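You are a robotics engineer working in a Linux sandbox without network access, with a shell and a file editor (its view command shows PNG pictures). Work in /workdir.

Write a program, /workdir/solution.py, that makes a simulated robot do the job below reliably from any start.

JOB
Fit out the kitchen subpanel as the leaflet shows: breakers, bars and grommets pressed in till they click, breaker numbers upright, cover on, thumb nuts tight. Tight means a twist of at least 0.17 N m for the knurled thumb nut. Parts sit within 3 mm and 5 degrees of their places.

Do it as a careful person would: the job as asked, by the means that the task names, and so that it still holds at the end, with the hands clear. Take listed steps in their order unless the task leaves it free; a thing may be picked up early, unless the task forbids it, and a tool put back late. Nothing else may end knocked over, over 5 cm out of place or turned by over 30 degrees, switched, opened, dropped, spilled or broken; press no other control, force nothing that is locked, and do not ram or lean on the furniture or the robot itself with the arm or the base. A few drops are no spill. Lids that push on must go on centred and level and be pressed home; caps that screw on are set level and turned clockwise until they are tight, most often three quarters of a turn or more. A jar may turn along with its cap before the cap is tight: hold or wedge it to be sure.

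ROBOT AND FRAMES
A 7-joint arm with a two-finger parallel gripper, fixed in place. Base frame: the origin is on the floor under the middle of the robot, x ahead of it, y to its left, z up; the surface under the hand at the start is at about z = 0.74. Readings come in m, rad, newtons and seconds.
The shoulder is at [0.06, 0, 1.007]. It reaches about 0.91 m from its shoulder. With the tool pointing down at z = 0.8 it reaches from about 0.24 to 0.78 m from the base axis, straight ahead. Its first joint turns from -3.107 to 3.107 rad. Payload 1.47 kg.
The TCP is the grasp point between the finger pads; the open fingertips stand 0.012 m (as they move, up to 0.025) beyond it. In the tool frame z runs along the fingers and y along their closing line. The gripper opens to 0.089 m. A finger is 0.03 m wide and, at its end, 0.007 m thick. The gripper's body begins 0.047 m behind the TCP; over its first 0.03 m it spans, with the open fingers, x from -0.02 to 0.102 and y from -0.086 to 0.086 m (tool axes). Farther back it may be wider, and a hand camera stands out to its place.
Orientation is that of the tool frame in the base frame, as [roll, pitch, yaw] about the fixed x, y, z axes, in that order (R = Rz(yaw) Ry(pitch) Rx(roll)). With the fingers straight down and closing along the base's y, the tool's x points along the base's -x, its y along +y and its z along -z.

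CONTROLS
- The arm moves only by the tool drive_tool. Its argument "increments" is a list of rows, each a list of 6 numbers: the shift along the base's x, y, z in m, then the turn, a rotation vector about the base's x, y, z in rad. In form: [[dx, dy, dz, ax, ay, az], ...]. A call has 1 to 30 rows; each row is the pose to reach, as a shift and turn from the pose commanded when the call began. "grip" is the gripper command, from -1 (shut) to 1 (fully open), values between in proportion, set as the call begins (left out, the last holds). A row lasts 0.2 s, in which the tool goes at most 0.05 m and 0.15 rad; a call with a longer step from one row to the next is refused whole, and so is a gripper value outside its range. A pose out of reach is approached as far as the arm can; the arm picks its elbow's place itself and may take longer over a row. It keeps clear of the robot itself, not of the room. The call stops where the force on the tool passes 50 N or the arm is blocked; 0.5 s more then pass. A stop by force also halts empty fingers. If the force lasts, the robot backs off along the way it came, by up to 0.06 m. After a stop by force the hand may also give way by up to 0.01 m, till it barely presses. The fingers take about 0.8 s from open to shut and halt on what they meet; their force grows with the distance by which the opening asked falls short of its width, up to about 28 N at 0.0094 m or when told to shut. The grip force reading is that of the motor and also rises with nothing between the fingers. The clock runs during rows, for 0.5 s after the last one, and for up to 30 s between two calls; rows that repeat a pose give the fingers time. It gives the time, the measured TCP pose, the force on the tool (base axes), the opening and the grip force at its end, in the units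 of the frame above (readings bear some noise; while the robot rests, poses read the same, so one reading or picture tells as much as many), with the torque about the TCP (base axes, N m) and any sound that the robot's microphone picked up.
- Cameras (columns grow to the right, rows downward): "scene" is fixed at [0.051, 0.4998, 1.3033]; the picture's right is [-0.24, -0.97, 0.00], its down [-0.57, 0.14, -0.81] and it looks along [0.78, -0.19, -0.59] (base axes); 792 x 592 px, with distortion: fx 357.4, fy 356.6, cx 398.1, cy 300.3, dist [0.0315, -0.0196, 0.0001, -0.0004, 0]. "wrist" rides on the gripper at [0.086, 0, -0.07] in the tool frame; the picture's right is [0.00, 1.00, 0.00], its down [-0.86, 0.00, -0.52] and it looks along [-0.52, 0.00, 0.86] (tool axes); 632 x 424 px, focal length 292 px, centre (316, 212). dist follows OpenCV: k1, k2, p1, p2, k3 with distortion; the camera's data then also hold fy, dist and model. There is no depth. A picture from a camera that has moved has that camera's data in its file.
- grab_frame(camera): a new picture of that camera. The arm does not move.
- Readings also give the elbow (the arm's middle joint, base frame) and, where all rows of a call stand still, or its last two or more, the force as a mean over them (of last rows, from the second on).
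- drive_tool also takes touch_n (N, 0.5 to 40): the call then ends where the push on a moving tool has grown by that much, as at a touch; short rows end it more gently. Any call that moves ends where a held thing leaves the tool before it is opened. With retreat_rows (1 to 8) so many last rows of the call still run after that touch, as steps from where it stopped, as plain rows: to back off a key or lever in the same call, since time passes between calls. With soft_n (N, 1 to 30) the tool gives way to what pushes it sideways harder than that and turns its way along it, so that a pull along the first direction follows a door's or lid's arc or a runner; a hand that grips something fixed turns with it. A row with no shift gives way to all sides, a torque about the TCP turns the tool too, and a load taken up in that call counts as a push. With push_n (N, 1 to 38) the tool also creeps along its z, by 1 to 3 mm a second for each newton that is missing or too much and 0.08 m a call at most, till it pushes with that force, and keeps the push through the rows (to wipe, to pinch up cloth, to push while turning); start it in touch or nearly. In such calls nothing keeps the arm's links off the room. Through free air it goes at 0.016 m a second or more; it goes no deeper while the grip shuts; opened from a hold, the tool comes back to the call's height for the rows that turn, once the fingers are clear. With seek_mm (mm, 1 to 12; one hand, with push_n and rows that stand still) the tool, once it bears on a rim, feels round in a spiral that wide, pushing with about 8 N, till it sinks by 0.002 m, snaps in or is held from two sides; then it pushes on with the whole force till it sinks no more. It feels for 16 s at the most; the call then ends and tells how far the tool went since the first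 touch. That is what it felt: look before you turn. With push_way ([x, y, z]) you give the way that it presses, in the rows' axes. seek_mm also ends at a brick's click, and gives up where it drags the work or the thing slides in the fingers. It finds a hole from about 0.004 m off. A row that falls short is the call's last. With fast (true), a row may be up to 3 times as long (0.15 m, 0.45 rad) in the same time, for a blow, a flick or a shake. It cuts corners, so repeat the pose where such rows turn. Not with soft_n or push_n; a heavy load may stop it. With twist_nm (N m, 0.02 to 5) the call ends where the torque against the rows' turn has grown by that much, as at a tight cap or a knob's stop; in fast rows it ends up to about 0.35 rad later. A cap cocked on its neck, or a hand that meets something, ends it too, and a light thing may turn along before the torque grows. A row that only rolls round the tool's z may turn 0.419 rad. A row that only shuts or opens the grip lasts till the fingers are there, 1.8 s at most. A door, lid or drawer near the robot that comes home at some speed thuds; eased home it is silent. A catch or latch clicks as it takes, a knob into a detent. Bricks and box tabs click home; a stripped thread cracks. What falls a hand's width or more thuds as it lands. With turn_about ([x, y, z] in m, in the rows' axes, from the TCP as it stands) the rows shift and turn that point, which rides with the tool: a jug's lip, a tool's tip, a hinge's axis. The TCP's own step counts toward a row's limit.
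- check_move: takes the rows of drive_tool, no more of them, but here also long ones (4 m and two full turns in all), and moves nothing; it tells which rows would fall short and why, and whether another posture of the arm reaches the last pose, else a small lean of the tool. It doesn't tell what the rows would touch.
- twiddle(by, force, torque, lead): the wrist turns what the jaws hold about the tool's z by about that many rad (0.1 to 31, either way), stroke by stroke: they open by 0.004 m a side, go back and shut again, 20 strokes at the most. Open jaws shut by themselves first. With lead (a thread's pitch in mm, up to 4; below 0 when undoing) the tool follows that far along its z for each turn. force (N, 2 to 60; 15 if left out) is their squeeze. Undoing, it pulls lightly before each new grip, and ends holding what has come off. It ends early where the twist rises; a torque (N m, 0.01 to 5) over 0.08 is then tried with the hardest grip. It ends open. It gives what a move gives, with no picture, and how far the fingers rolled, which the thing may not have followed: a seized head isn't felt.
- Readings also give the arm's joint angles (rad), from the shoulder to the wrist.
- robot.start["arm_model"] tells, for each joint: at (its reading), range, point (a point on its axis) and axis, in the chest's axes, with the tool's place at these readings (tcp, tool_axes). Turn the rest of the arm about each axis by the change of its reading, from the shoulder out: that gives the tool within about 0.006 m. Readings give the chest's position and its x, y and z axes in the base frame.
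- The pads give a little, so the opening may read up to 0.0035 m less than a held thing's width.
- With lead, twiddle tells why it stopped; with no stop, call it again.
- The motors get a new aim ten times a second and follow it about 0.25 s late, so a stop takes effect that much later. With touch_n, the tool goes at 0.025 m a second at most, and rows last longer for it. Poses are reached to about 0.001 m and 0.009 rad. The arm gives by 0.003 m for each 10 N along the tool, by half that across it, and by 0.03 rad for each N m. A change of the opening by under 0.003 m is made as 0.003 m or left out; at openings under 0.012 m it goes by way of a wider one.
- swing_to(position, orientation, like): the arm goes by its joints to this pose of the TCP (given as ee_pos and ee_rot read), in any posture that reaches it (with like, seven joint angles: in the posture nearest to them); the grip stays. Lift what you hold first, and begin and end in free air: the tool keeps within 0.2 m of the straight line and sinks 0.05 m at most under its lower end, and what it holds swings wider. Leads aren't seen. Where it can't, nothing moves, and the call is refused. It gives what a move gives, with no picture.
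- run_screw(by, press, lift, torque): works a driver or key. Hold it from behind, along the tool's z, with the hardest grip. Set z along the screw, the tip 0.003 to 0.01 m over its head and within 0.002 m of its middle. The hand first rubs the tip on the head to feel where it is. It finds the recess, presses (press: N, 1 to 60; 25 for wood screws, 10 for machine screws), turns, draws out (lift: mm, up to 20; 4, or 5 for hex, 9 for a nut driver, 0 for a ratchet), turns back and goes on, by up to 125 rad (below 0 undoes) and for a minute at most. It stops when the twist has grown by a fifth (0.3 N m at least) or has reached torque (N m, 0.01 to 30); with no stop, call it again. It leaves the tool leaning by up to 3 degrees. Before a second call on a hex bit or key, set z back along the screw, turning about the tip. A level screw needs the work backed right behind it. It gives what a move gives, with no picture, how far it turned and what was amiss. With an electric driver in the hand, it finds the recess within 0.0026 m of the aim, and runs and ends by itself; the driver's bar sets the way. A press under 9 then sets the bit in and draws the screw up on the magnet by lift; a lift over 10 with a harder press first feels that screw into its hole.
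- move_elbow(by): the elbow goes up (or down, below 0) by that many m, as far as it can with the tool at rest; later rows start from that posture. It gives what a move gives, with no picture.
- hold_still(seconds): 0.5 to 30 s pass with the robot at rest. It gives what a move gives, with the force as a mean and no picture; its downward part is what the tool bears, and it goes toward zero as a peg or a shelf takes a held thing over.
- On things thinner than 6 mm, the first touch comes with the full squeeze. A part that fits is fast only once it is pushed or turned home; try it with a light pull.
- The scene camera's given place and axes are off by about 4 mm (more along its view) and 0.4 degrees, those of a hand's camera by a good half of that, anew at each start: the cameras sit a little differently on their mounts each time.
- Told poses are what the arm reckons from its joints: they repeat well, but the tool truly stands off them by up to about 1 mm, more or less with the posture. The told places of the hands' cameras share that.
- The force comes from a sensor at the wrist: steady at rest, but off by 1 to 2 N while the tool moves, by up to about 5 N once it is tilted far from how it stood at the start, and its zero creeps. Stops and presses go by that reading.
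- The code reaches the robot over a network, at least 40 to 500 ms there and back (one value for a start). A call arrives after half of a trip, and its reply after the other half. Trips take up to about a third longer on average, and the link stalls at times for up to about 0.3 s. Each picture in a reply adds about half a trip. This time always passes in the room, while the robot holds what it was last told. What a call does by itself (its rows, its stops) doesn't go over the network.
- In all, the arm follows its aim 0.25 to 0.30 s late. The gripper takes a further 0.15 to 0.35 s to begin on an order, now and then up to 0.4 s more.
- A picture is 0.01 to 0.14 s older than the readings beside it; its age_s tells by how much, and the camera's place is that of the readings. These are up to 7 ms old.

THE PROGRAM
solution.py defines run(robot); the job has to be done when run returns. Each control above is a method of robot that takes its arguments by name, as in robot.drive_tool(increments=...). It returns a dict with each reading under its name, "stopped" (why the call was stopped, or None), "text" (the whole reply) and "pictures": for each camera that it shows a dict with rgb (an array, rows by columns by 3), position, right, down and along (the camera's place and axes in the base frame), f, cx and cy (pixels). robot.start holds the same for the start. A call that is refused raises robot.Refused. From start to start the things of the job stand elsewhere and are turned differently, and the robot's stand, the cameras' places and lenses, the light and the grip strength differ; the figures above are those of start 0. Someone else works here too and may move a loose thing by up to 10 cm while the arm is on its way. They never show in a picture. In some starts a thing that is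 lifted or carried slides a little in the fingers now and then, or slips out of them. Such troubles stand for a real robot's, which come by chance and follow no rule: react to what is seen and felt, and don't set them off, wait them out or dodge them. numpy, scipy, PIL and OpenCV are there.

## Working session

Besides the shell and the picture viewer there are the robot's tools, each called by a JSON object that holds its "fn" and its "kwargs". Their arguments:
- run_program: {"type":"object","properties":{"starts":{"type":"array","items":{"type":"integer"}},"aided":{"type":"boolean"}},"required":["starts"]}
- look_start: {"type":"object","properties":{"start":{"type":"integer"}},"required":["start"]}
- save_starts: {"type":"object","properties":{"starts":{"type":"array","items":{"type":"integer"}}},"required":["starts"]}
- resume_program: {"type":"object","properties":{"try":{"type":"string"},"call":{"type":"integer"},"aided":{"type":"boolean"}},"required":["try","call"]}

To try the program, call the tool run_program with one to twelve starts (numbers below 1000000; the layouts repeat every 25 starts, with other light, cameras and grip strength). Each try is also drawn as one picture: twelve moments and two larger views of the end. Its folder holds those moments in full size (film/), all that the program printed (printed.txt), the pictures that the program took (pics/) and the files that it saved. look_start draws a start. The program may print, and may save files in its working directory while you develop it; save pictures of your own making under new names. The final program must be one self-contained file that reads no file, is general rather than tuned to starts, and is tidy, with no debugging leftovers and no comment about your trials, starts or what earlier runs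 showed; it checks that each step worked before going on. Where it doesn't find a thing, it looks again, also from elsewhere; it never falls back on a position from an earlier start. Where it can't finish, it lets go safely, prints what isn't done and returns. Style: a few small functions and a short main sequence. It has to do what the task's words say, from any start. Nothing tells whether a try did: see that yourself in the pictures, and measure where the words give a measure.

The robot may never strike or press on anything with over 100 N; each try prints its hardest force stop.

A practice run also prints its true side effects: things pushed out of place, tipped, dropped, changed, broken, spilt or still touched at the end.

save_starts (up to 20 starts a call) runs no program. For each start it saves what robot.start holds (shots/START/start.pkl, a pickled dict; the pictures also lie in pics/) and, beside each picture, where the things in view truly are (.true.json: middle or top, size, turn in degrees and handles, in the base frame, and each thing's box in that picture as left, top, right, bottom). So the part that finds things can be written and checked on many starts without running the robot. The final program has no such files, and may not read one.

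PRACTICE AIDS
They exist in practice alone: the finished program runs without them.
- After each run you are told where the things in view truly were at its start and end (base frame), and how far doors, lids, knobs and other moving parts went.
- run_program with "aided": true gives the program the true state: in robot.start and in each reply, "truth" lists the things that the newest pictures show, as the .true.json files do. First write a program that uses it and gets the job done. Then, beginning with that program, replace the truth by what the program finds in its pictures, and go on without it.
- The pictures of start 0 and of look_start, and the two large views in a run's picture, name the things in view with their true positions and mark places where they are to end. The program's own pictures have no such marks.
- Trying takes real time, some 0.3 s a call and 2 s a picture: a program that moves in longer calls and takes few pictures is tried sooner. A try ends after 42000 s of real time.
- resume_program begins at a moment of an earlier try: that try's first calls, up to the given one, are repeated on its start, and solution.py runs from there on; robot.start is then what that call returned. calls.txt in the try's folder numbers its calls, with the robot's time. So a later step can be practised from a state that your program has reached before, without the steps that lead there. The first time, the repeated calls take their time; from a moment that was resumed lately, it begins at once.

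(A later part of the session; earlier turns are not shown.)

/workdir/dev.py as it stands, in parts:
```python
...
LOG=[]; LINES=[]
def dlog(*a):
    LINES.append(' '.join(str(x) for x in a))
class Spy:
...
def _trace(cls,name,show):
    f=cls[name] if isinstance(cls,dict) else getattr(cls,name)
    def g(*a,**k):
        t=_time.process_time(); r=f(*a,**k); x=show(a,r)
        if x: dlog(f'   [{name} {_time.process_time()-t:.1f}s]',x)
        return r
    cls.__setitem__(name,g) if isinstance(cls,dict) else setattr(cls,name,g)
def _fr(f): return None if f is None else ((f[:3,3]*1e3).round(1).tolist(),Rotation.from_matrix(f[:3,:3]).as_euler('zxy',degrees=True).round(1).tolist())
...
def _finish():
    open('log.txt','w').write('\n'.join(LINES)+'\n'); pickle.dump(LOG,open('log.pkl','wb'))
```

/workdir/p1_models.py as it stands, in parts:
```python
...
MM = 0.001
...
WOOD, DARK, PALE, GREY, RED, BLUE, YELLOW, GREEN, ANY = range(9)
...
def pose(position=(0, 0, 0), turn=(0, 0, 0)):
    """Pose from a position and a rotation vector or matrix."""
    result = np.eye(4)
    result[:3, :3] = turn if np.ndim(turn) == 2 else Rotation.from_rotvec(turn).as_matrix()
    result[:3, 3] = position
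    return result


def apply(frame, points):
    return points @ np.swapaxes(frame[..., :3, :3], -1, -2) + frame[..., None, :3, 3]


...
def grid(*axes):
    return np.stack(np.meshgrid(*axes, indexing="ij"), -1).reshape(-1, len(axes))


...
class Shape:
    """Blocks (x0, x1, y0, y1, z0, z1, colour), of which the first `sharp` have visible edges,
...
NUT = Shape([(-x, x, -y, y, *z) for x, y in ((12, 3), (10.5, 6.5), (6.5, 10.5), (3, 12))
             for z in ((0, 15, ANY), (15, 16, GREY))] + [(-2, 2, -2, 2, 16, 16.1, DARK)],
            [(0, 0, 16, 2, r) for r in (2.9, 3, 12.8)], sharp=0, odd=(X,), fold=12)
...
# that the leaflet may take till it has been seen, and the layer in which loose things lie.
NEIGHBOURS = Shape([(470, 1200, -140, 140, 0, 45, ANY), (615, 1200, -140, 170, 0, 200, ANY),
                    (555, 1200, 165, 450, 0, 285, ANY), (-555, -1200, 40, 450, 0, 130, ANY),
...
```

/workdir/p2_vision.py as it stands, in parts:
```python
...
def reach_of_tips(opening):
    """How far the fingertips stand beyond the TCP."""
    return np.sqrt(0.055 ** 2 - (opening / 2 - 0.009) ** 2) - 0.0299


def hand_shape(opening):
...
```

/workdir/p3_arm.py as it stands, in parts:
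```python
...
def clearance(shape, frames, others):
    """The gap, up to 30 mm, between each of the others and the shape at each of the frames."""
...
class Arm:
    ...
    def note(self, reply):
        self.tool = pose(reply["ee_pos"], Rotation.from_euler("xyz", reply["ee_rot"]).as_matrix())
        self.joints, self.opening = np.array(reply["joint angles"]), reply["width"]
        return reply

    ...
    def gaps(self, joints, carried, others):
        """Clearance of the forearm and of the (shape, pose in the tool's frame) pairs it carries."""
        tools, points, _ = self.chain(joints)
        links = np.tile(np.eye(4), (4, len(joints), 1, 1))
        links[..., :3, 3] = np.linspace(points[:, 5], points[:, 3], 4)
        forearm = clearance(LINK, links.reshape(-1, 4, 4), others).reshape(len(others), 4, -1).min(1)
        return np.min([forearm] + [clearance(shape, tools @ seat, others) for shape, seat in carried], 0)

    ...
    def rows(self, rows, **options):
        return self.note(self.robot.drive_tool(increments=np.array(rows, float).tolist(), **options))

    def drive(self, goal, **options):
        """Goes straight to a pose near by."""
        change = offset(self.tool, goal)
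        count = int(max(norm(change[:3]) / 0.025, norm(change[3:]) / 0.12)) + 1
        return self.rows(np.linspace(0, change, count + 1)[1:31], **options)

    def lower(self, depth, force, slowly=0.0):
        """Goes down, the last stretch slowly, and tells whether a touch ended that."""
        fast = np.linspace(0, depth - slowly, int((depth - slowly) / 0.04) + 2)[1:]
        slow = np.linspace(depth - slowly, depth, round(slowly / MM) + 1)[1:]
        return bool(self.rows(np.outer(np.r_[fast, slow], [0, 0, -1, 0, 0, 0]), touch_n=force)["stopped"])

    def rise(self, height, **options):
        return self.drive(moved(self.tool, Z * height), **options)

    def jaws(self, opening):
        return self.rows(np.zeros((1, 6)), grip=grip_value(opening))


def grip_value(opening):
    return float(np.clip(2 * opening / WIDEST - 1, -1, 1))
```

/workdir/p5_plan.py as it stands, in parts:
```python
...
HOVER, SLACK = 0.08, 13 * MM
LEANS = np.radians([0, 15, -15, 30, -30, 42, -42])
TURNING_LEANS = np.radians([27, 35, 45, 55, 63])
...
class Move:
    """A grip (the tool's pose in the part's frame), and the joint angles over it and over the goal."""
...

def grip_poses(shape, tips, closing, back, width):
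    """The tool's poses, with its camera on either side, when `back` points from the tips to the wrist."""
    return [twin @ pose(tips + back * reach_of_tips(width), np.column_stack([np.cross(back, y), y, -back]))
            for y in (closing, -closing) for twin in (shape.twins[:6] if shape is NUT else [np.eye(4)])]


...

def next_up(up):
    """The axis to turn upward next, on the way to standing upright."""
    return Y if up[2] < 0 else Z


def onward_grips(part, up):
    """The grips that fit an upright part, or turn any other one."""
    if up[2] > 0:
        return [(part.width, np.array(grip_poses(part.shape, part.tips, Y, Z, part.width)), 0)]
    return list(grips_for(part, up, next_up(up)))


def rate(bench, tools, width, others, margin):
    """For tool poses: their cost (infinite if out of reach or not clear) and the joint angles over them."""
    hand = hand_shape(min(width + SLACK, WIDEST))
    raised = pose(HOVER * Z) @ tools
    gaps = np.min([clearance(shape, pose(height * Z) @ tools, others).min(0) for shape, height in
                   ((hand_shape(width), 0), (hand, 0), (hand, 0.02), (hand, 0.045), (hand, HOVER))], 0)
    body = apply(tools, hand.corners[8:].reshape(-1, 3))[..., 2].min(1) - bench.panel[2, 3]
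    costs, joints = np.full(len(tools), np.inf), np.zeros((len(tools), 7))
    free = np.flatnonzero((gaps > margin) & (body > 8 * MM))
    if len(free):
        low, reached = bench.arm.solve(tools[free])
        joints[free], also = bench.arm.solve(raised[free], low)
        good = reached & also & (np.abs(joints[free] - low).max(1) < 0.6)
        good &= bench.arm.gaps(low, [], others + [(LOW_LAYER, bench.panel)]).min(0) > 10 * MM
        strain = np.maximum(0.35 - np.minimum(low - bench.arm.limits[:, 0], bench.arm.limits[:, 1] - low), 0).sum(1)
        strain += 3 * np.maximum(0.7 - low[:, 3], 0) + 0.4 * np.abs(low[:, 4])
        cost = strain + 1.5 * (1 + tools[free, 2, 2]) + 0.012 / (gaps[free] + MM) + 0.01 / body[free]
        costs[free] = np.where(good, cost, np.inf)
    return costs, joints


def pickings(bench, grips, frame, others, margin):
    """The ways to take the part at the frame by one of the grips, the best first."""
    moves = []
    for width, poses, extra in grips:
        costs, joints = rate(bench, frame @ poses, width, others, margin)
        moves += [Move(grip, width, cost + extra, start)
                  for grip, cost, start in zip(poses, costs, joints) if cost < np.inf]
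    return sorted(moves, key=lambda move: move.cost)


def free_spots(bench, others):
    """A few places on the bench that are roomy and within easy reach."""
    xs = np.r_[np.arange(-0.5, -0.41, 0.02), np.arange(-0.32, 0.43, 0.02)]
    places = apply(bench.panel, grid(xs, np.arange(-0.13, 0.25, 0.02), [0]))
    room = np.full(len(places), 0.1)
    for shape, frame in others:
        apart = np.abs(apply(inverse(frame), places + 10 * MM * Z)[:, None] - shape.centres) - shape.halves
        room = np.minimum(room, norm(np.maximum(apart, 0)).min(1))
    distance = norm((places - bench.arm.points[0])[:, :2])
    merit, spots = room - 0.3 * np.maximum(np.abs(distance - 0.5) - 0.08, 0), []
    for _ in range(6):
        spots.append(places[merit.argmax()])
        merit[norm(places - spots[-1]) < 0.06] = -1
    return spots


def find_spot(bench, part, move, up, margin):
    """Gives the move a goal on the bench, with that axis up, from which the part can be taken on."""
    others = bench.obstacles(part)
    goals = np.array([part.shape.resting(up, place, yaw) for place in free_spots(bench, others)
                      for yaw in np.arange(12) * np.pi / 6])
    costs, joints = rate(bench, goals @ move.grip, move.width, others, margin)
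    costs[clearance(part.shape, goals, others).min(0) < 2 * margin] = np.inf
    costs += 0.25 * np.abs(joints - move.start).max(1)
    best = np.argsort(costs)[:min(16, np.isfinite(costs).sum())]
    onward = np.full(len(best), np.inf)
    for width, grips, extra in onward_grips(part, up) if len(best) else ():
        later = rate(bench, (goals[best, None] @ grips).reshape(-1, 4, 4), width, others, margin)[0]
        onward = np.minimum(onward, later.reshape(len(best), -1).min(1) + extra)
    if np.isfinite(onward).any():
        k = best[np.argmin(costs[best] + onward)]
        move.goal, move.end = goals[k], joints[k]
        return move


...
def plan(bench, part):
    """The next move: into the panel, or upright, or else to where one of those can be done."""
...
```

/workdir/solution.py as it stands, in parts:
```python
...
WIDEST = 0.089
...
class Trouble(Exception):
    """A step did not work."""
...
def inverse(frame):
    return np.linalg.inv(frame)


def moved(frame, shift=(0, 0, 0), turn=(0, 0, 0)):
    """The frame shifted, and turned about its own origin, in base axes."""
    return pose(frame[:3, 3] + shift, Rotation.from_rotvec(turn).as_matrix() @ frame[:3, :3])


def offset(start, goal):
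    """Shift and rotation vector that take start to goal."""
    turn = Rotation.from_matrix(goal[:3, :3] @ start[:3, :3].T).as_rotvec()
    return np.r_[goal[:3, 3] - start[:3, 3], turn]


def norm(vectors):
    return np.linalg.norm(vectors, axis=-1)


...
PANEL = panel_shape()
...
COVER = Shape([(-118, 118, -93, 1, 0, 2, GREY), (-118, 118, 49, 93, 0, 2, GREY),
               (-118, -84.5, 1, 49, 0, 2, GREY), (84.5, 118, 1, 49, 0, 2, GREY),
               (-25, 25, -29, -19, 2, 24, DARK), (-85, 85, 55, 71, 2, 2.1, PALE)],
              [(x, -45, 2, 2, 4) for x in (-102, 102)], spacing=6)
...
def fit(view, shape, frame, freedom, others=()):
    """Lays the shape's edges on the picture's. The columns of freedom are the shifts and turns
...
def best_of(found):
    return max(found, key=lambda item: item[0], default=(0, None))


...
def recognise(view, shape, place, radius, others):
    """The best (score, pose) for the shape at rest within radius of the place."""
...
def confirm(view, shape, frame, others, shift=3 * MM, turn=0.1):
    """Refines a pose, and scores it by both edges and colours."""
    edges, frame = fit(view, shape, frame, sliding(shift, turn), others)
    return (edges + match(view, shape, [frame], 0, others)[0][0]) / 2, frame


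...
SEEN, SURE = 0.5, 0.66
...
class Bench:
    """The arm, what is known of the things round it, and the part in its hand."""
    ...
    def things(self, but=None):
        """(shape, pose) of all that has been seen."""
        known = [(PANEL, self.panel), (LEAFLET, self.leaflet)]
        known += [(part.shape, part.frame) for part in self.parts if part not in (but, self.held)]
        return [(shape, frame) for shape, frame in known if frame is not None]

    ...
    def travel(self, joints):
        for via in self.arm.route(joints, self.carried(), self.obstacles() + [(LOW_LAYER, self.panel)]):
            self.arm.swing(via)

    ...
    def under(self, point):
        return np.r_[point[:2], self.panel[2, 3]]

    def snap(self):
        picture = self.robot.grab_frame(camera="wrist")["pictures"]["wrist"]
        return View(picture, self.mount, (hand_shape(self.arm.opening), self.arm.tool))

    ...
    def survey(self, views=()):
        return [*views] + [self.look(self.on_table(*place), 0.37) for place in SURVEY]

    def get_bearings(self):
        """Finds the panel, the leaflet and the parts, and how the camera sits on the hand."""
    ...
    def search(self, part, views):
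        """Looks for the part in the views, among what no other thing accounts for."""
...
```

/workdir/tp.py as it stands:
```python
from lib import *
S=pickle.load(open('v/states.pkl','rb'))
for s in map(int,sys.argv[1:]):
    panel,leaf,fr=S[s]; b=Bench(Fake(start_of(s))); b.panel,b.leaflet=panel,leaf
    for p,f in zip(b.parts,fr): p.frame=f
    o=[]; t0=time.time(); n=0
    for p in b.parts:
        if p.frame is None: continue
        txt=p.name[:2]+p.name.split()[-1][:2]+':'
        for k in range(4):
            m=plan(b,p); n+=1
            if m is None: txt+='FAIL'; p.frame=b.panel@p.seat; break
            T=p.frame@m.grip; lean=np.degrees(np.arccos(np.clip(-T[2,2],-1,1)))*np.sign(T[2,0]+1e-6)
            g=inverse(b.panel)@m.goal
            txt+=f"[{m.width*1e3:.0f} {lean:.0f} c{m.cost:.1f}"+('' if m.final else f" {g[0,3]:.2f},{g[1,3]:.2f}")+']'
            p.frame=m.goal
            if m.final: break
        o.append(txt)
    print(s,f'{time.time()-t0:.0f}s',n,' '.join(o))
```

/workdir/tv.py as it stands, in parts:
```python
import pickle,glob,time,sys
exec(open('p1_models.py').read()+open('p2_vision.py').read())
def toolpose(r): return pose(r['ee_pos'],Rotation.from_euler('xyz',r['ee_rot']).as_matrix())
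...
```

```bash
cd /workdir && python3 - <<'E'
s=open('p5_plan.py').read()
old=s[s.index('def grip_poses'):s.index('def next_up')]
new='''def grip_poses(tips, closing, back, width):
    """The tool's poses, with its camera on either side, when `back` points from the tips to the wrist."""
    return [pose(tips + back * reach_of_tips(width), np.column_stack([np.cross(back, y), y, -back]))
            for y in (closing, -closing)]


def headroom(shape, grips, width, up):
    """How far the hand's body stays over the surface that the shape rests on."""
    return (apply(grips, hand_shape(width).corners[8:].reshape(-1, 3)) @ up).min(1) - (shape.bounds @ up).min()


def grips_on(block, closing, up, target, width):
    """Grips on a block, with their costs, that lean towards the target or else to either side."""
    turning = up @ target == 0
    across = target if turning else np.cross(closing, up)
    for lean, aside in grid(TURNING_LEANS, [0]) if turning else grid(LEANS, [0, 7 * MM, -7 * MM]):
        back = np.cos(lean) * up + np.sin(lean) * across
        tips = block.mean(0) - 10 * MM * back + aside * across
        for floor in (up, target):
            lowest = tips @ floor - 15 * MM * abs(np.cross(closing, back) @ floor)
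            tips = tips + floor * max(0, (block @ floor).min() + 2.5 * MM - lowest)
        if turning or abs((tips - block.mean(0)) @ across) < 10 * MM:
            for grip in grip_poses(tips, closing, back, width):
                yield grip, 0 if turning else abs(lean) + 40 * abs(aside)


def grips_for(part, up, target):
    """(width, grips, costs) for taking the part from one axis up to another, or the same one.
    A small part may be taken askew, since the pads turn it their way."""
    skews = np.radians([0, 15, -15, 30, -30, 45] if part.shape.size < 0.05 and up @ target else [0])
    for (rank, block), axis, skew in itertools.product(enumerate(part.handles), np.eye(3), skews):
        closing = Rotation.from_rotvec(up * skew).apply(axis)
        width = (block[1] - block[0]) @ (axis if part.shape is NUT else np.abs(closing))
        if axis @ up or axis @ target or width > 0.078:
            continue
        grips, costs = map(np.array, zip(*grips_on(block, closing, up, target, width)))
        room = np.minimum(*(headroom(part.shape, grips, width, side) for side in (up, target)))
        fits = clearance(hand_shape(width + MM), grips, [(part.shape, np.eye(4))])[0] > 0.4 * MM
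        keep = (fits | (part.shape is NUT)) & (room > 8 * MM)
        if keep.any():
            costs += 0.3 * rank + 0.02 / room + 2 * abs(skew) * (part.shape is not NUT)
            yield width, grips[keep], costs[keep]


'''
s=s.replace(old,new)
s=s.replace("""        return [(part.width, np.array(grip_poses(part.shape, part.tips, Y, Z, part.width)), 0)]""",
"""        grips = np.array(grip_poses(part.tips, Y, Z, part.width))
        return [(part.width, part.shape.twins @ grips[0] if part.shape is NUT else grips, 0)]""")
s=s.replace("""    body = apply(tools, hand.corners[8:].reshape(-1, 3))[..., 2].min(1) - bench.panel[2, 3]
""","").replace("np.flatnonzero((gaps > margin) & (body > 8 * MM))","np.flatnonzero(gaps > margin)")
s=s.replace("""        cost = strain + 1.5 * (1 + tools[free, 2, 2]) + 0.012 / (gaps[free] + MM) + 0.01 / body[free]
        costs[free] = np.where(good, cost, np.inf)""","""        costs[free] = np.where(good, strain + 0.012 / (gaps[free] + MM), np.inf)""")
s=s.replace("""        moves += [Move(grip, width, cost + extra, start)
                  for grip, cost, start in zip(poses, costs, joints) if cost < np.inf]""","""        moves += [Move(grip, width, cost, start)
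                  for grip, cost, start in zip(poses, costs + extra, joints) if cost < np.inf]""")
s=s.replace("later.reshape(len(best), -1).min(1) + extra)","(later.reshape(len(best), -1) + extra).min(1))")
s=s.replace("""    xs = np.r_[np.arange(-0.5, -0.41, 0.02), np.arange(-0.32, 0.43, 0.02)]
    places = apply(bench.panel, grid(xs, np.arange(-0.13, 0.25, 0.02), [0]))""","""    xs = np.r_[np.arange(-0.5, -0.43, 0.02), np.arange(-0.3, 0.43, 0.02)]
    places = apply(bench.panel, grid(xs, np.arange(-0.09, 0.25, 0.02), [0]))""")
open('p5_plan.py','w').write(s)
s=open('p1_models.py').read()
s=s.replace("NEIGHBOURS = Shape([(470, 1200, -140, 140, 0, 45, ANY), (615, 1200, -140, 170, 0, 200, ANY),","NEIGHBOURS = Shape([(475, 1200, -125, 35, 0, 45, ANY), (555, 1200, -140, 170, 0, 45, ANY),\n                    (615, 1200, -140, 170, 0, 200, ANY),")
open('p1_models.py','w').write(s)
E
(python3 tp.py 0 1 2 4 5 7 & python3 tp.py 8 9 11 12 13 14; wait) | sed -E 's/\[(45|14|16|25|10) -?0 c0.[0-9]\]/./g'
```

```text
Traceback (most recent call last):
  File "/workdir/tp.py", line 11, in <module>
    m=plan(b,p); n+=1
  File "<string>", line 943, in plan
  File "<string>", line 861, in onward_grips
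  File "<string>", line 847, in grips_for
numpy._core._exceptions._UFuncOutputCastingError: Cannot cast ufunc 'add' output from dtype('float64') to dtype('int64') with casting rule 'same_kind'
Traceback (most recent call last):
  File "/workdir/tp.py", line 11, in <module>
    m=plan(b,p); n+=1
  File "<string>", line 943, in plan
  File "<string>", line 861, in onward_grips
  File "<string>", line 847, in grips_for
numpy._core._exceptions._UFuncOutputCastingError: Cannot cast ufunc 'add' output from dtype('float64') to dtype('int64') with casting rule 'same_kind'
```

```bash
cd /workdir && sed -i 's/yield grip, 0 if turning else/yield grip, 0.0 if turning else/' p5_plan.py && (python3 tp.py 0 1 2 4 5 7 & python3 tp.py 8 9 11 12 13 14; wait) | sed -E 's/\[(45|14|16|25|10) -?0 c0.[0-9]\]/./g'
```

```text
8 5s 27 grbr:. lebr:[45 -27 c1.8 -0.30,-0.09]. blbr:[75 0 c0.9 -0.28,-0.06][45 -27 c1.6 -0.30,-0.09]. ribr:[75 -0 c0.8 -0.28,0.12][45 45 c1.6 -0.24,-0.03]. yebr:[75 -0 c0.7 -0.24,-0.12][45 -27 c1.6 -0.30,-0.09]. whba:[30 0 c1.1 -0.27,0.10][70 -35 c1.8 -0.30,-0.09]. grba:[70 -35 c1.9 -0.30,-0.03]. legr:[30 -35 c1.8 -0.30,-0.09]. rigr:[28 -15 c2.2 -0.24,-0.10][30 -35 c1.4 -0.30,-0.03]. coco:[10 -0 c1.8] lenu:[25 15 c1.8 0.38,0.13]. rinu:[25 0 c2.0 -0.24,-0.03].
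9 3s 21 grbr:[45 15 c5.0 -0.44,0.07]. blbr:[75 0 c0.8 -0.51,-0.12][45 -27 c1.7 -0.20,0.07]. yebr:[75 -35 c1.9 -0.44,-0.01]. whba:[30 0 c1.0 -0.30,-0.02][70 -35 c1.6 -0.44,-0.09]. grba:[70 -35 c1.8 -0.44,-0.09]. legr:[35 15 c3.2 0.29,0.13][30 -35 c1.5 -0.44,-0.09]. rigr:[36 -0 c2.2 -0.21,-0.01][30 -35 c1.5 0.30,0.13]. coco:[10 -0 c1.7] lenu:. rinu:.
11 3s 24 grbr:. lebr:[75 0 c1.1 0.43,0.14][45 -27 c1.8 0.40,0.13]. blbr:[45 -27 c2.6 0.40,0.13]. ribr:[45 -27 c1.8 -0.28,-0.09]. yebr:[45 35 c2.3 -0.24,-0.09]. whba:[70 -35 c2.0 -0.30,-0.09]. grba:[30 15 c1.6 -0.29,-0.02][70 -35 c1.7 -0.30,-0.09]. legr:[30 -35 c1.5 -0.24,-0.03]. rigr:[30 15 c1.9 -0.31,-0.08][30 -35 c1.7 -0.30,-0.09]. coco:[10 -0 c1.7] lenu:[25 30 c1.3 0.42,0.13]. rinu:[25 -0 c1.5]
12 3s 23 grbr:. lebr:[75 -0 c0.7 -0.33,0.03][75 -35 c1.9 0.34,0.11]. blbr:[45 -27 c2.9 -0.30,0.03]. ribr:. yebr:[45 -27 c2.9 -0.26,-0.09]. whba:[70 -35 c2.2 -0.26,-0.09]. grba:[70 -27 c2.7 -0.26,-0.09]. legr:[30 0 c2.9 -0.29,-0.02][30 -35 c1.5 -0.26,-0.09]. rigr:[36 15 c2.9 -0.27,-0.08][30 -35 c1.6 -0.26,-0.09]. coco:[10 0 c1.7] lenu:[25 15 c1.0 0.32,0.19]. rinu:[25 -0 c1.0]
13 4s 26 grbr:[52 15 c1.0 0.40,0.09]. lebr:[75 -0 c1.1 -0.33,-0.02][45 45 c2.3 -0.30,-0.01]. blbr:[45 -27 c1.7 0.32,0.09]. ribr:[75 55 c2.7 -0.28,-0.09]. yebr:[75 -0 c1.2 -0.32,-0.07][45 45 c1.6 -0.24,-0.09]. whba:[70 42 c3.6 -0.31,0.06][70 -35 c1.9 -0.24,-0.09]. grba:[70 -35 c1.9 -0.30,-0.09]. legr:[30 -27 c2.0 -0.30,-0.09]. rigr:[30 -27 c2.1 -0.30,-0.09]. coco:[10 -0 c1.7] lenu:[25 0 c1.4 0.26,0.13]. rinu:[25 42 c3.4 0.26,0.13].
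14 3s 23 grbr:. lebr:[53 42 c2.3 -0.21,-0.12][45 -27 c2.0 -0.22,-0.09]. blbr:[45 -27 c2.8 -0.22,-0.09]. ribr:[45 -27 c1.9 -0.22,-0.09]. yebr:[75 0 c0.7 -0.21,0.02][75 -27 c2.2 -0.44,-0.09]. whba:[70 -27 c2.4 -0.24,0.09]. grba:[70 -27 c2.5 -0.24,0.09]. legr:[30 -27 c1.7 0.28,0.15]. rigr:[30 55 c3.8 -0.22,-0.03]. coco:[10 0 c1.7] lenu:[25 0 c2.0 -0.22,-0.03]. rinu:.
0 5s 27 grbr:[75 15 c1.0 -0.44,-0.09]. lebr:[75 -15 c1.1 0.40,0.16][45 35 c2.7 -0.44,-0.09]. blbr:[45 -27 c1.6 -0.30,-0.09]. ribr:[45 -27 c1.6 -0.26,-0.09]. yebr:[45 -27 c2.2 -0.28,-0.09]. whba:[30 15 c1.5 -0.21,-0.08][70 -35 c1.7 -0.44,-0.09]. grba:[70 0 c0.7 -0.28,-0.10][70 -35 c1.7 -0.28,-0.09]. legr:[28 -0 c0.7 -0.21,-0.10][30 -35 c1.4 -0.28,-0.09]. rigr:[40 42 c4.2 0.37,0.15][30 -35 c1.6 0.30,0.15]. coco:[10 0 c1.7] lenu:[25 42 c2.2 0.28,0.13]. rinu:.
1 3s 25 grbr:. lebr:[53 0 c1.1 -0.45,-0.12][45 -27 c1.7 -0.28,0.03]. blbr:[53 15 c1.5 -0.48,-0.07][45 -27 c1.7 -0.44,-0.01]. ribr:[24 -0 c1.6 -0.22,0.03]. yebr:[75 -35 c2.4 -0.22,0.03]. whba:[70 -0 c1.5 -0.45,-0.08][70 -35 c1.9 -0.44,-0.09]. grba:[70 -0 c1.9 -0.29,0.09][70 -35 c1.7 -0.44,-0.09]. legr:[30 -35 c2.3 -0.22,0.03]. rigr:[35 15 c4.0 -0.29,0.10][30 -35 c1.6 -0.44,-0.09]. coco:[10 -0 c1.7] lenu:. rinu:.
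2 3s 20 grbr:[75 15 c1.8 0.28,0.19]. lebr:[45 -27 c1.8 0.20,0.13]. blbr:[75 -0 c0.7 0.26,0.10][45 -27 c1.5 0.20,0.13]. ribr:. grba:[70 0 c0.7 0.23,0.12][70 -35 c1.6 0.42,0.19]. legr:[30 0 c1.0 0.35,0.22][30 -35 c1.6 0.24,0.13]. rigr:[30 -35 c1.6 0.36,0.15]. coco:[10 -0 c1.8] lenu:. rinu:[25 0 c0.9 0.26,0.19].
4 3s 24 grbr:. lebr:[75 -35 c3.0 -0.30,0.03]. blbr:[45 -27 c1.7 -0.30,0.03]. ribr:[53 0 c1.0 -0.42,-0.06][45 -27 c1.7 -0.30,0.03]. yebr:. whba:[30 -15 c1.3 -0.31,-0.02][70 -35 c1.8 -0.26,-0.09]. grba:[30 -0 c0.9 -0.23,-0.03][70 -35 c1.7 -0.26,-0.09]. legr:[28 0 c0.7 -0.23,-0.03][30 -35 c1.4 -0.26,-0.09]. rigr:[28 0 c2.0 -0.19,-0.10][30 -35 c1.3 -0.26,-0.09]. coco:[10 0 c1.7] lenu:. rinu:[25 0 c1.8]
5 4s 25 grbr:. lebr:[45 -27 c1.7 -0.44,-0.03]. blbr:[45 45 c1.7 -0.22,0.05]. ribr:[45 -27 c2.2 -0.44,-0.03]. yebr:[45 -27 c2.2 -0.30,-0.03]. whba:[30 0 c0.9 -0.24,0.04][70 -35 c1.6 -0.30,-0.03]. grba:[30 15 c2.7 -0.45,-0.10][70 -35 c1.8 -0.30,-0.03]. legr:[30 15 c1.0 -0.29,-0.10][30 -35 c1.3 -0.30,-0.03]. rigr:[30 0 c1.6 -0.45,-0.10][30 -35 c1.6 -0.30,-0.03]. coco:[10 0 c1.7] lenu:. rinu:[25 15 c3.0 -0.24,-0.03].
7 4s 26 grbr:[52 30 c1.4 0.28,0.09]. lebr:[45 45 c1.9 0.28,0.09]. blbr:[75 0 c1.0 -0.32,-0.11][45 -27 c1.9 -0.30,-0.09]. ribr:[75 0 c0.7 -0.32,-0.11][45 -27 c1.8 -0.22,-0.09]. yebr:[45 45 c2.7 -0.22,-0.09]. whba:[30 0 c2.6 -0.31,-0.08][70 -35 c1.9 -0.30,-0.09]. grba:[70 -27 c2.6 -0.22,-0.09]. legr:[28 0 c0.7 -0.21,-0.10][30 -27 c1.7 -0.22,-0.09]. rigr:[30 -0 c1.3 0.21,0.11][30 -35 c1.5 -0.30,-0.09]. coco:[10 0 c1.7] lenu:. rinu:.
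```

```bash
cd /workdir && python3 - <<'E'
s=open('p3_arm.py').read()
old=s[s.index('    def lower('):s.index('    def rise(')]
new='''    def lower(self, goal, force, slowly=0.0):
        """Goes down to the goal, the last stretch slowly, or to a touch. Gives the height that is left."""
        change = offset(self.tool, goal)
        length = max(norm(change[:3]), slowly + MM)
        fast = np.linspace(0, length - slowly, int((length - slowly) / 0.04) + 2)[1:]
        slow = np.linspace(length - slowly, length, min(round(slowly / MM), 24) + 1)[1:]
        self.rows(np.outer(np.r_[fast, slow] / length, change), touch_n=force)
        return self.tool[2, 3] - goal[2, 3]

'''
s=s.replace(old,new)
open('p3_arm.py','w').write(s)
s=open('p5_plan.py').read()
s=s.replace("""        moves += [Move(grip, width, cost, start)
                  for grip, cost, start in zip(poses, costs + extra, joints) if cost < np.inf]""","""        costs += extra + 0.15 * np.abs(joints - bench.arm.joints).max(1)
        moves += [Move(grip, width, cost, start) for grip, cost, start in zip(poses, costs, joints) if cost < np.inf]""")
s=s.replace("costs += 0.25 * np.abs(joints - move.start).max(1)","costs += 0.15 * np.abs(joints - move.start).max(1) + norm(goals[:, :3, 3] - part.middle)")
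open('p5_plan.py','w').write(s)
E
cat > p6_job.py <<'E'


# ---------------------------------------------------------------- handling parts

def sight(bench, part):
    """Fixes the part's pose from close by."""
    view, others = bench.snap(), bench.things(part)
    score, frame = confirm(view, part.shape, part.frame, others)
    fresh = recognise(view, part.shape, bench.under(part.middle) + 12 * MM * Z * (part.shape is COVER), 0.015, others)
    score, part.frame = best_of([(score + 0.03, frame), fresh])
    if score < SEEN:
        part.frame = None
        raise Trouble("it is not where it was")


def approach(bench, part):
    """Brings the hand over the part, and gives the move to make from there."""
    move = plan(bench, part)
    for _ in range(2):
        bench.travel(move.start)
        bench.arm.jaws(WIDEST)
        sight(bench, part)
        move = plan(bench, part)
        if np.abs(move.start - bench.arm.joints).max() < 0.2:
            return move
    bench.travel(move.start)
    return move


def pick(bench, part, move):
    arm, tool = bench.arm, part.frame @ move.grip
    arm.drive(moved(tool, HOVER * Z), grip=grip_value(move.width + SLACK))
    if arm.lower(tool, 6) > 3 * MM:
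        raise Trouble("something is in the way of the fingers")
    arm.jaws(0)
    if not 0.6 * move.width - 2 * MM < arm.opening < move.width + 5 * MM:
        raise Trouble("the grip missed")
    bench.held, bench.grip = part, inverse(part.frame) @ arm.tool
    arm.rise(HOVER + 0.01)


def gauge(bench, view):
    """Fixes how the part sits in the fingers."""
    tool, shape = bench.arm.tool, bench.held.shape
    axes = np.kron(np.eye(2), tool[:3, :3])
    score, frame = fit(view, shape, tool @ inverse(bench.grip), axes * [2 * MM, 0.7 * MM, MM, 0.005, 0.03, 0.01])
    bench.grip = inverse(frame) @ tool
    return score


def let_go(bench, width):
    arm, part = bench.arm, bench.held
    part.frame, bench.held = arm.tool @ inverse(bench.grip), None
    arm.jaws(width + SLACK)
    arm.rise(HOVER)


def set_down(bench, part, move):
    bench.travel(move.end)
    view = bench.snap()
    bench.arm.lower(moved(move.goal @ move.grip, -4 * MM * Z), 3, 9 * MM)
    let_go(bench, move.width)
    part.frame = move.goal


def insert(bench, part, move):
    arm = bench.arm
    bench.travel(move.end)
    view = bench.snap()
    gauge(bench, view)
    others = bench.things() + [(part.shape, arm.tool @ inverse(bench.grip))]
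    _, panel = fit(view, PANEL, bench.panel, np.diag([MM, MM, 0.5 * MM, 0.001, 0.001, 0.003]), others[1:])
    dlog('panel off', (offset(bench.panel, panel) * 1e3).round(1), 'grip off', (offset(move.grip, bench.grip) * 1e3).round(1))
    seat = panel @ inverse(bench.panel) @ move.goal @ bench.grip
    above = moved(seat, (part.entry + 4 * MM) * Z)
    dlog('left', arm.lower(above, 4))
    arm.drive(above)
    dlog('err', (offset(above, arm.tool) * 1e3).round(1))
    bench.snap()
    dlog('left', arm.lower(moved(seat, -2 * MM * Z), 4, part.entry + 5 * MM) - 2 * MM)
    if part.shape is NUT:
        arm.rows(np.zeros((3, 6)), push_n=5, seek_mm=3)
        dlog('err', (offset(seat, arm.tool) * 1e3).round(1))
        for _ in range(2):
            arm.note(bench.robot.twiddle(by=12.0, force=20, torque=0.22, lead=1.0))
            dlog('err', (offset(seat, arm.tool) * 1e3).round(1))
    else:
        arm.rows(np.zeros((3, 6)), push_n=10 if part.shape is COVER else 38, seek_mm=3)
        dlog('err', (offset(seat, arm.tool) * 1e3).round(1))
    bench.snap()
    let_go(bench, move.width)
    part.frame, part.fitted = move.goal, True
    bench.snap()


def install(bench, part):
    for _ in range(5):
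        try:
            if part.frame is None and not bench.search(part, bench.survey()):
                raise Trouble("it was not found")
            move = approach(bench, part)
            dlog('MOVE', part.name, round(move.width * 1e3), round(move.cost, 1), move.final)
            pick(bench, part, move)
            if move.final:
                return insert(bench, part, move)
            set_down(bench, part, move)
        except Trouble as trouble:
            print(f"{part.name}: {trouble}")
            dlog('TROUBLE', trouble)
            bench.held = None
            bench.arm.jaws(bench.arm.opening + SLACK)
            bench.arm.rise(0.04)
E
cat > x_job.py <<'E'
_trace(globals(),'sight',lambda a,r:(a[1].name,_fr(inverse(a[0].panel)@a[1].frame)))
_trace(globals(),'gauge',lambda a,r:f'{r:.2f}')
def run(robot):
    b=Bench(Spy(robot))
    try:
        b.get_bearings()
        LOG.append(('state',b.panel,b.mount,b.leaflet,[p.frame for p in b.parts]))
        for p in b.parts:
            install(b,p); _finish()
        print([p.name for p in b.parts if not p.fitted])
    finally:
        _finish()
E
cat > build.sh <<'E'
cat p[1-9]_*.py dev.py ${1:-x_job.py} > solution.py && python3 -m py_compile solution.py
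E
sh build.sh
```

```text
(no output)
```

{"fn": "run_program", "kwargs": {"starts": [1], "aided": true}}

```text
start 1: the program ran to its end; ended at 1064 s after 507 calls; force stops 0; side effects: subpanel yellow was dropped, not set down; picture: runs/011_start1/film.png
truly, at the start (base frame, m): steel panel cover middle [0.557, 0.078, 0.763], turned -49.0 degrees; grey double breaker middle [0.122, 0.629, 0.771], turned -154.0 degrees; red breaker middle [0.411, 0.476, 0.771], turned -126.0 degrees; blue breaker middle [0.351, 0.688, 0.752], turned -74.0 degrees; red breaker middle [0.216, 0.477, 0.752], turned -146.0 degrees; yellow breaker middle [0.098, 0.42, 0.752], turned 121.0 degrees; white neutral bar middle [0.28, 0.214, 0.747], turned -51.0 degrees; green ground bar middle [0.516, 0.295, 0.747], turned -130.0 degrees; cable grommet middle [0.477, 0.389, 0.748], turned -127.0 degrees; cable grommet middle [0.735, 0.23, 0.748], turned -68.0 degrees; knurled thumb nut middle [0.317, 0.597, 0.748], turned -53.0 degrees; knurled thumb nut middle [0.057, 0.526, 0.748], turned 34.0 degrees; chrome bell cover middle [0.636, -0.071, 0.758], turned -45.0 degrees; chrome bell cover middle [0.7, -0.007, 0.758], turned -45.0 degrees
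truly, at the end (base frame, m): steel panel cover middle [0.339, 0.353, 0.828], turned -44.0 degrees; grey double breaker middle [0.321, 0.407, 0.793], turned -45.0 degrees; red breaker middle [0.391, 0.338, 0.794], turned -44.0 degrees; blue breaker middle [0.371, 0.358, 0.793], turned -44.0 degrees; red breaker middle [0.166, 0.57, 0.771], turned 150.0 degrees; yellow breaker middle [-0.192, 0.706, 0.752], turned 119.0 degrees; white neutral bar middle [0.28, 0.214, 0.747], turned -51.0 degrees; green ground bar middle [0.635, 0.245, 0.747], turned -90.0 degrees; cable grommet middle [0.633, 0.244, 0.762], turned -166.0 degrees; cable grommet middle [0.241, 0.326, 0.788], turned -45.0 degrees; knurled thumb nut middle [0.246, 0.388, 0.828], turned 138.0 degrees; knurled thumb nut middle [0.386, 0.239, 0.828], turned 154.0 degrees; subpanel leaflet middle [0.606, 0.504, 0.873], turned -39.0 degrees; chrome bell cover middle [0.636, -0.071, 0.758], turned -45.0 degrees; chrome bell cover middle [0.7, -0.007, 0.758], turned -45.0 degrees
left red breaker: the grip missed
left red breaker: it is not where it was
yellow breaker: swing refused: it found no way there; nothing moved
yellow breaker: it is not where it was
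yellow breaker: swing refused: it found no way there; nothing moved
yellow breaker: it is not where it was
yellow breaker: swing refused: it found no way there; nothing moved
white bar: it was not found
white bar: it was not found
white bar: it was not found
white bar: it was not found
white bar: it was not found
green bar: it is not where it was
green bar: it is not where it was
green bar: it is not where it was
green bar: it is not where it was
right grommet: it is not where it was
right grommet: it is not where it was
right grommet: something is in the way of the fingers
right grommet: it is not where it was
['left red breaker', 'yellow breaker', 'white bar', 'green bar', 'right grommet']
```

```bash
cd /workdir; ls runs/011_start1 | head; sed -E "s/'increments': //; s/'like': \[[^]]*\]//" runs/011_start1/log.txt | sed -n '38,150p' | cut -c1-260
```

```text
calls.txt
film
film.png
log.pkl
log.txt
pics
printed.txt
solution.py
   [recognise 0.3s] 0.70
   [search 0.8s] ('left grommet', ([366.8, 206.4, 8.2], [-89.8, 67.1, -89.7]))
   [recognise 0.6s] 0.65
   [recognise 0.8s] 0.62
   [recognise 0.7s] 0.56
   [search 4.0s] ('right grommet', ([80.7, 124.4, 8.2], [-89.9, 8.2, -89.9]))
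   [recognise 0.2s] 0.58
   [recognise 0.0s] 0.63
   [recognise 0.0s] 0.72
   [search 0.5s] ('left nut', ([-193.1, 156.0, 0.0], [45.0, -0.1, 0.1]))
   [recognise 0.2s] 0.58
   [recognise 0.0s] 0.72
   [search 0.5s] ('right nut', ([-326.7, -77.9, 0.0], [45.0, -0.1, 0.1]))
   [route 0.1s] detour
16 swing_to {} t 43.5 [0.5846, 0.4757, 1.1714] F [0.6, 0.3, 0.0] M [-0.06, 0.1, 0.03] w 0.0 20.7 0.03  
17 swing_to {} t 44.8 [0.334, 0.653, 1.1122] F [0.7, 0.4, -0.5] M [-0.05, 0.08, 0.02] w 0.0 20.4 0.02  
18 swing_to {} t 46.0 [0.1204, 0.6278, 0.8828] F [-0.3, -0.6, -0.3] M [0.05, -0.02, 0.0] w 0.0 20.4 0.02  
19 drive_tool {([0.0, 0.0, 0.0, 0.0, 0.0, 0.0], 1), 'grip': 1.0} t 48.6 [0.1205, 0.6295, 0.8849] F [0.0, 0.2, -0.2] M [-0.03, -0.01, 0.0] w 0.0888 0.1   ['mean force: [-0.03, 0.11, -0.14]']
20 pic
   [recognise 0.2s] 0.70
   [sight 0.3s] ('grey breaker', ([-353.5, 39.8, -0.8], [-109.3, -0.1, 0.1]))
MOVE grey breaker 45 0.4 True
21 drive_tool {([-0.3, -0.5, -1.1, 0.8, 3.0, -0.0], 1), 'grip': 0.303370786516854} t 50.4 [0.12, 0.6286, 0.884] F [0.1, 0.2, -0.1] M [-0.03, 0.01, 0.0] w 0.0581 0.0   
22 drive_tool {([0.2, 0.4, -80.2, 0.8, 3.0, -0.0], 3), 'touch_n': 6} t 54.2 [0.1194, 0.6291, 0.8031] F [0.0, 0.1, 0.0] M [-0.01, -0.01, 0.0] w 0.0581 0.2   
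23 drive_tool {([0.0, 0.0, 0.0, 0.0, 0.0, 0.0], 1), 'grip': -1.0} t 56.1 [0.1199, 0.6289, 0.8034] F [0.4, 0.0, 0.2] M [0.01, 0.04, -0.01] w 0.0449 27.9   ['mean force: [0.07, 0.07, 0.29]']
24 drive_tool {([0.0, 0.0, 90.0, 0.0, 0.0, 0.0], 4)} t 57.5 [0.1204, 0.6286, 0.8932] F [0.1, 0.0, -2.5] M [0.01, 0.01, 0.0] w 0.0449 27.4   
25 swing_to {} t 61.1 [0.3205, 0.4079, 0.9071] F [-0.2, 0.1, -2.2] M [-0.02, -0.02, 0.0] w 0.0449 27.9 0.06  
26 pic
   [gauge 0.0s] 0.62
panel off [ 0.1  0.1 -0.5  0.6  0.5  0.5] grip off [ 1.2  0.1  0.1 -7.  10.   1.7]
27 drive_tool {([0.4, -0.6, -68.5, 1.9, 11.9, 4.1], 2), 'touch_n': 4} t 64.7 [0.3202, 0.4065, 0.8377] F [0.2, 0.2, -1.9] M [-0.03, 0.02, 0.01] w 0.0449 27.9   
left -0.0008597295267289695
28 drive_tool {([0.7, 0.8, 0.9, -0.8, 4.6, -4.9], 1)} t 65.6 [0.3211, 0.408, 0.8395] F [0.2, 0.1, -2.0] M [-0.01, 0.01, 0.01] w 0.0449 28.1   
err [ 0.2  0.7  0.9  4.3  4.5 -3.1]
29 pic
30 drive_tool {([-0.2, -0.7, -14.9, -4.3, -4.5, 3.1], 14), 'touch_n': 4} t 69.4 [0.3209, 0.4076, 0.827] F [-0.1, -0.1, -2.0] M [-0.01, -0.03, 0.0] w 0.0449 28.0  stopped in row 14: the force on the tool changed by as much as was asked; the commanded pose now l
left 0.00044027047327100007
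31 drive_tool {([0.0, 0.0, 0.0, 0.0, 0.0, 0.0], 3), 'push_n': 38, 'seek_mm': 3} t 78.6 [0.3209, 0.4069, 0.8252] F [0.0, -0.6, 0.2] M [-0.09, 0.05, -0.05] w 0.0449 28.2  stopped in row 3: it sank and bears again, or is held from two sides; the commanded pose is
err [-0.  -0.4 -1.4 15.   5.1 -0.2]
32 pic
33 drive_tool {([0.0, 0.0, 0.0, 0.0, 0.0, 0.0], 1), 'grip': 0.303370786516854} t 80.2 [0.3213, 0.4071, 0.8246] F [-0.2, 0.1, 0.1] M [-0.01, -0.03, 0.0] w 0.0576 0.0   ['mean force: [-0.24, -0.51, 0.19]']
34 drive_tool {([0.0, 0.0, 80.0, 0.0, 0.0, 0.0], 4)} t 81.6 [0.3209, 0.4075, 0.9049] F [0.0, 0.0, -0.2] M [0.0, 0.0, 0.0] w 0.0576 0.0   
35 pic
36 swing_to {} t 83.3 [0.2068, 0.4811, 0.8447] F [-0.3, -0.1, 0.1] M [0.03, -0.03, 0.01] w 0.0576 0.0 0.01  
37 drive_tool {([0.0, 0.0, 0.0, 0.0, 0.0, 0.0], 1), 'grip': 1.0} t 84.5 [0.2076, 0.4806, 0.8448] F [0.1, 0.0, 0.1] M [0.01, 0.0, 0.0] w 0.0883 0.0   ['mean force: [0.0, -0.01, 0.09]']
38 pic
   [recognise 0.3s] 0.69
   [sight 0.4s] ('left red breaker', ([-184.8, -31.2, 11.3], [179.6, -78.4, 90.5]))
MOVE left red breaker 53 1.1 False
39 drive_tool {([-0.3, -0.2, -0.5, -1.0, 1.1, -3.1], 1), 'grip': 0.4876404494382025} t 86.7 [0.2076, 0.4806, 0.8447] F [0.0, 0.1, -0.1] M [-0.01, 0.0, 0.0] w 0.0665 0.1   
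40 drive_tool {([-0.3, -0.2, -80.4, -1.0, 1.1, -3.1], 3), 'touch_n': 6} t 90.6 [0.2067, 0.4809, 0.7638] F [0.2, 0.1, 0.0] M [-0.01, 0.02, 0.01] w 0.0665 0.0   
41 drive_tool {([0.0, 0.0, 0.0, 0.0, 0.0, 0.0], 1), 'grip': -1.0} t 92.3 [0.2067, 0.4808, 0.7641] F [0.2, 0.2, 0.1] M [-0.04, 0.01, 0.01] w 0.0533 28.1   ['mean force: [0.13, 0.01, 0.19]']
42 drive_tool {([0.0, 0.0, 90.0, 0.0, 0.0, 0.0], 4)} t 93.7 [0.2067, 0.4805, 0.854] F [-0.3, -0.2, -1.3] M [0.04, -0.06, 0.0] w 0.0533 27.0   
43 swing_to {} t 95.0 [0.1845, 0.5132, 0.8452] F [-0.1, 0.2, -1.1] M [-0.02, -0.01, 0.01] w 0.0533 27.6 0.03  
44 pic
45 drive_tool {([0.3, 0.3, -84.2, -5.1, -1.7, -1.0], 11), 'touch_n': 3} t 100.5 [0.1851, 0.5143, 0.7644] F [-0.1, -0.5, 0.6] M [0.05, 0.02, 0.01] w 0.0533 27.2  stopped in row 11: the force on the tool changed by as much as was asked; the commanded pose now li
46 drive_tool {([0.0, 0.0, 0.0, 0.0, 0.0, 0.0], 1), 'grip': 0.4876404494382025} t 101.8 [0.1851, 0.5143, 0.7644] F [0.0, 0.0, 0.1] M [0.0, -0.01, 0.01] w 0.0665 0.1   ['mean force: [-0.02, -0.1, 0.29]']
47 drive_tool {([0.0, 0.0, 80.0, 0.0, 0.0, 0.0], 4)} t 103.2 [0.1851, 0.5139, 0.8442] F [-0.1, -0.1, 0.0] M [0.02, -0.03, 0.01] w 0.0665 0.0   
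   [route 0.1s] detour
48 swing_to {} t 105.2 [0.2164, 0.5824, 0.9011] F [-0.2, -0.2, 0.0] M [0.03, -0.04, 0.0] w 0.0665 0.2 0.03  
49 swing_to {} t 106.0 [0.2166, 0.5826, 0.9017] F [-0.2, -0.1, 0.1] M [0.01, -0.04, 0.01] w 0.0665 0.1 0.03  
50 swing_to {} t 107.6 [0.2106, 0.5427, 0.8515] F [-0.6, 0.0, 0.2] M [0.04, -0.1, 0.0] w 0.0665 0.1 0.0  
51 drive_tool {([0.0, 0.0, 0.0, 0.0, 0.0, 0.0], 1), 'grip': 1.0} t 108.8 [0.2105, 0.5419, 0.8504] F [-0.6, 0.0, 0.2] M [0.04, -0.1, 0.01] w 0.0888 0.1   ['mean force: [-0.59, -0.04, 0.15]']
52 pic
   [recognise 0.6s] 0.59
   [sight 0.7s] ('left red breaker', ([-212.0, -19.4, 11.5], [0.4, -75.3, -90.4]))
MOVE left red breaker 45 1.6 False
53 drive_tool {([0.4, 0.9, -0.5, -1.2, -1.0, -4.8], 1), 'grip': 0.303370786516854} t 111.1 [0.2111, 0.5431, 0.8505] F [-0.5, -0.1, 0.0] M [0.04, -0.09, 0.0] w 0.0581 0.1   
54 drive_tool {([-0.2, -0.3, -80.6, -1.2, -1.0, -4.8], 3), 'touch_n': 6} t 115.1 [0.2106, 0.5433, 0.7689] F [-0.3, -0.4, -0.1] M [0.07, -0.06, -0.02] w 0.0581 0.2   
55 drive_tool {([0.0, 0.0, 0.0, 0.0, 0.0, 0.0], 1), 'grip': -1.0} t 116.7 [0.2101, 0.5431, 0.7696] F [-0.4, -0.3, 0.1] M [0.07, -0.08, -0.01] w 0.0 22.3   ['mean force: [-0.29, -0.34, 0.14]']
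TROUBLE the grip missed
56 drive_tool {([0.0, 0.0, 0.0, 0.0, 0.0, 0.0], 1), 'grip': -0.7078651685393258} t 117.9 [0.2102, 0.5431, 0.7696] F [-0.3, -0.4, 0.2] M [0.09, -0.07, -0.01] w 0.0127 0.1   ['mean force: [-0.35, -0.37, 0.1]']
57 drive_tool {([0.0, 0.0, 40.0, 0.0, 0.0, 0.0], 2)} t 119.1 [0.2107, 0.5429, 0.8092] F [-0.4, -0.2, 0.0] M [0.05, -0.08, 0.0] w 0.0127 0.0   
58 swing_to {} t 120.1 [0.2113, 0.5423, 0.8504] F [-0.3, -0.3, 0.2] M [0.07, -0.07, -0.01] w 0.0127 0.0 0.01  
59 drive_tool {([0.0, 0.0, 0.0, 0.0, 0.0, 0.0], 1), 'grip': 1.0} t 121.9 [0.2112, 0.5427, 0.8501] F [-0.1, -0.1, -0.1] M [0.02, -0.04, -0.02] w 0.0883 0.0   ['mean force: [-0.14, -0.08, -0.15]']
60 pic
TROUBLE it is not where it was
61 drive_tool {([0.0, 0.0, 0.0, 0.0, 0.0, 0.0], 1), 'grip': 1.0} t 123.5 [0.2112, 0.5427, 0.8501] F [-0.2, -0.1, -0.3] M [0.02, -0.04, -0.01] w 0.0883 0.1   ['mean force: [-0.13, -0.07, -0.2]']
62 drive_tool {([0.0, 0.0, 40.0, 0.0, 0.0, 0.0], 2)} t 124.5 [0.2111, 0.5426, 0.8901] F [-0.4, -0.4, -0.2] M [0.08, -0.07, -0.01] w 0.0883 0.2   
63 swing_to {} t 126.8 [0.089, 0.5226, 1.006] F [0.5, 0.5, -0.1] M [-0.08, 0.08, 0.02] w 0.0883 0.0 0.1  
64 pic
65 swing_to {} t 129.4 [0.2235, 0.699, 1.0061] F [0.4, 0.2, 0.0] M [-0.05, 0.08, 0.03] w 0.0883 0.1 0.06  
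66 pic
67 swing_to {} t 132.2 [0.5139, 0.1524, 1.0061] F [0.3, -0.8, -0.3] M [0.1, 0.05, 0.04] w 0.0883 0.1 0.08  
68 pic
69 swing_to {} t 134.8 [0.682, 0.2732, 1.0069] F [0.2, -0.3, 0.0] M [0.04, 0.06, 0.03] w 0.0883 0.1 0.02  
70 pic
   [recognise 0.3s] 0.68
   [search 0.4s] ('left red breaker', ([-269.0, 59.5, 11.9], [0.5, -79.7, -90.4]))
   [route 0.1s] detour
71 swing_to {} t 137.0 [0.6247, 0.3888, 1.1004] F [0.6, 0.0, -0.1] M [0.0, 0.1, 0.03] w 0.0883 0.0 0.01  
72 swing_to {} t 139.1 [0.386, 0.5857, 1.0056] F [0.1, 0.2, -0.2] M [-0.04, 0.02, 0.01] w 0.0883 0.1 0.01  
73 swing_to {} t 140.2 [0.2055, 0.597, 0.839] F [-0.9, 0.1, -0.1] M [-0.02, -0.09, 0.01] w 0.0883 0.1 0.01  
74 drive_tool {([0.0, 0.0, 0.0, 0.0, 0.0, 0.0], 1), 'grip': 1.0} t 141.9 [0.2048, 0.5986, 0.8399] F [0.0, 0.0, 0.1] M [0.01, -0.02, 0.0] w 0.0883 0.1   ['mean force: [-0.09, 0.09, 0.03]']
75 pic
   [recognise 0.2s] 0.69
   [sight 0.3s] ('left red breaker', ([-268.2, 59.0, 11.3], [0.5, -79.6, -90.4]))
MOVE left red breaker 75 0.7 False
76 drive_tool {([0.1, -0.7, -0.7, -2.5, -0.1, 0.9], 1), 'grip': 0.9775280898876404} t 143.4 [0.2048, 0.5984, 0.8387] F [-0.1, 0.0, 0.0] M [0.0, -0.03, 0.01] w 0.0883 0.0   
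77 drive_tool {([0.1, -0.5, -79.5, -2.5, -0.1, 0.9], 2), 'touch_n': 6} t 147.2 [0.2043, 0.5981, 0.759] F [-0.3, 0.3, -0.1] M [-0.03, -0.06, 0.01] w 0.0883 0.0   
78 drive_tool {([0.0, 0.0, 0.0, 0.0, 0.0, 0.0], 1), 'grip': -1.0} t 149.2 [0.2049, 0.5974, 0.76] F [-0.1, 0.1, 0.2] M [-0.01, -0.07, 0.0] w 0.0751 27.6   ['mean force: [-0.11, 0.07, 0.2]']
79 drive_tool {([0.0, 0.0, 90.0, 0.0, 0.0, 0.0], 4)} t 150.7 [0.2046, 0.5975, 0.85] F [0.1, 0.2, -1.1] M [-0.03, 0.01, 0.0] w 0.0751 27.6   
80 swing_to {} t 152.8 [0.1708, 0.56, 0.8395] F [0.0, 0.0, -1.1] M [0.0, -0.02, 0.0] w 0.0751 27.3 0.02  
81 pic
82 drive_tool {([0.4, -0.3, -83.6, -0.1, 4.1, 1.4], 11), 'touch_n': 3} t 158.3 [0.1717, 0.56, 0.7604] F [-0.2, 0.1, 0.6] M [0.02, -0.1, 0.02] w 0.0751 27.6  stopped in row 11: the force on the tool changed by as much as was asked; the commanded pose now lies o
83 drive_tool {([0.0, 0.0, 0.0, 0.0, 0.0, 0.0], 1), 'grip': 0.9775280898876404} t 159.5 [0.1717, 0.56, 0.7604] F [0.0, -0.1, 0.1] M [0.02, -0.01, 0.01] w 0.0883 0.0   ['mean force: [0.01, -0.07, 0.24]']
84 drive_tool {([0.0, 0.0, 80.0, 0.0, 0.0, 0.0], 4)} t 160.9 [0.1717, 0.559, 0.8404] F [0.0, -0.1, 0.0] M [0.01, -0.02, 0.01] w 0.0883 0.0   
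85 swing_to {} t 163.1 [0.148, 0.5995, 0.8508] F [-0.1, -0.3, -0.1] M [0.06, 0.0, 0.01] w 0.0883 0.1 0.03  
86 drive_tool {([0.0, 0.0, 0.0, 0.0, 0.0, 0.0], 1), 'grip': 1.0} t 163.9 [0.1481, 0.5994, 0.8507] F [0.1, -0.4, 0.1] M [0.08, 0.03, 0.0] w 0.0883 0.1   ['mean force: [0.02, -0.35, 0.01]']
87 pic
   [recognise 0.3s] 0.63
   [sight 0.4s] ('left red breaker', ([-250.2, 23.0, 11.3], [0.1, -15.5, -90.0]))
MOVE left red breaker 45 1.6 False
```

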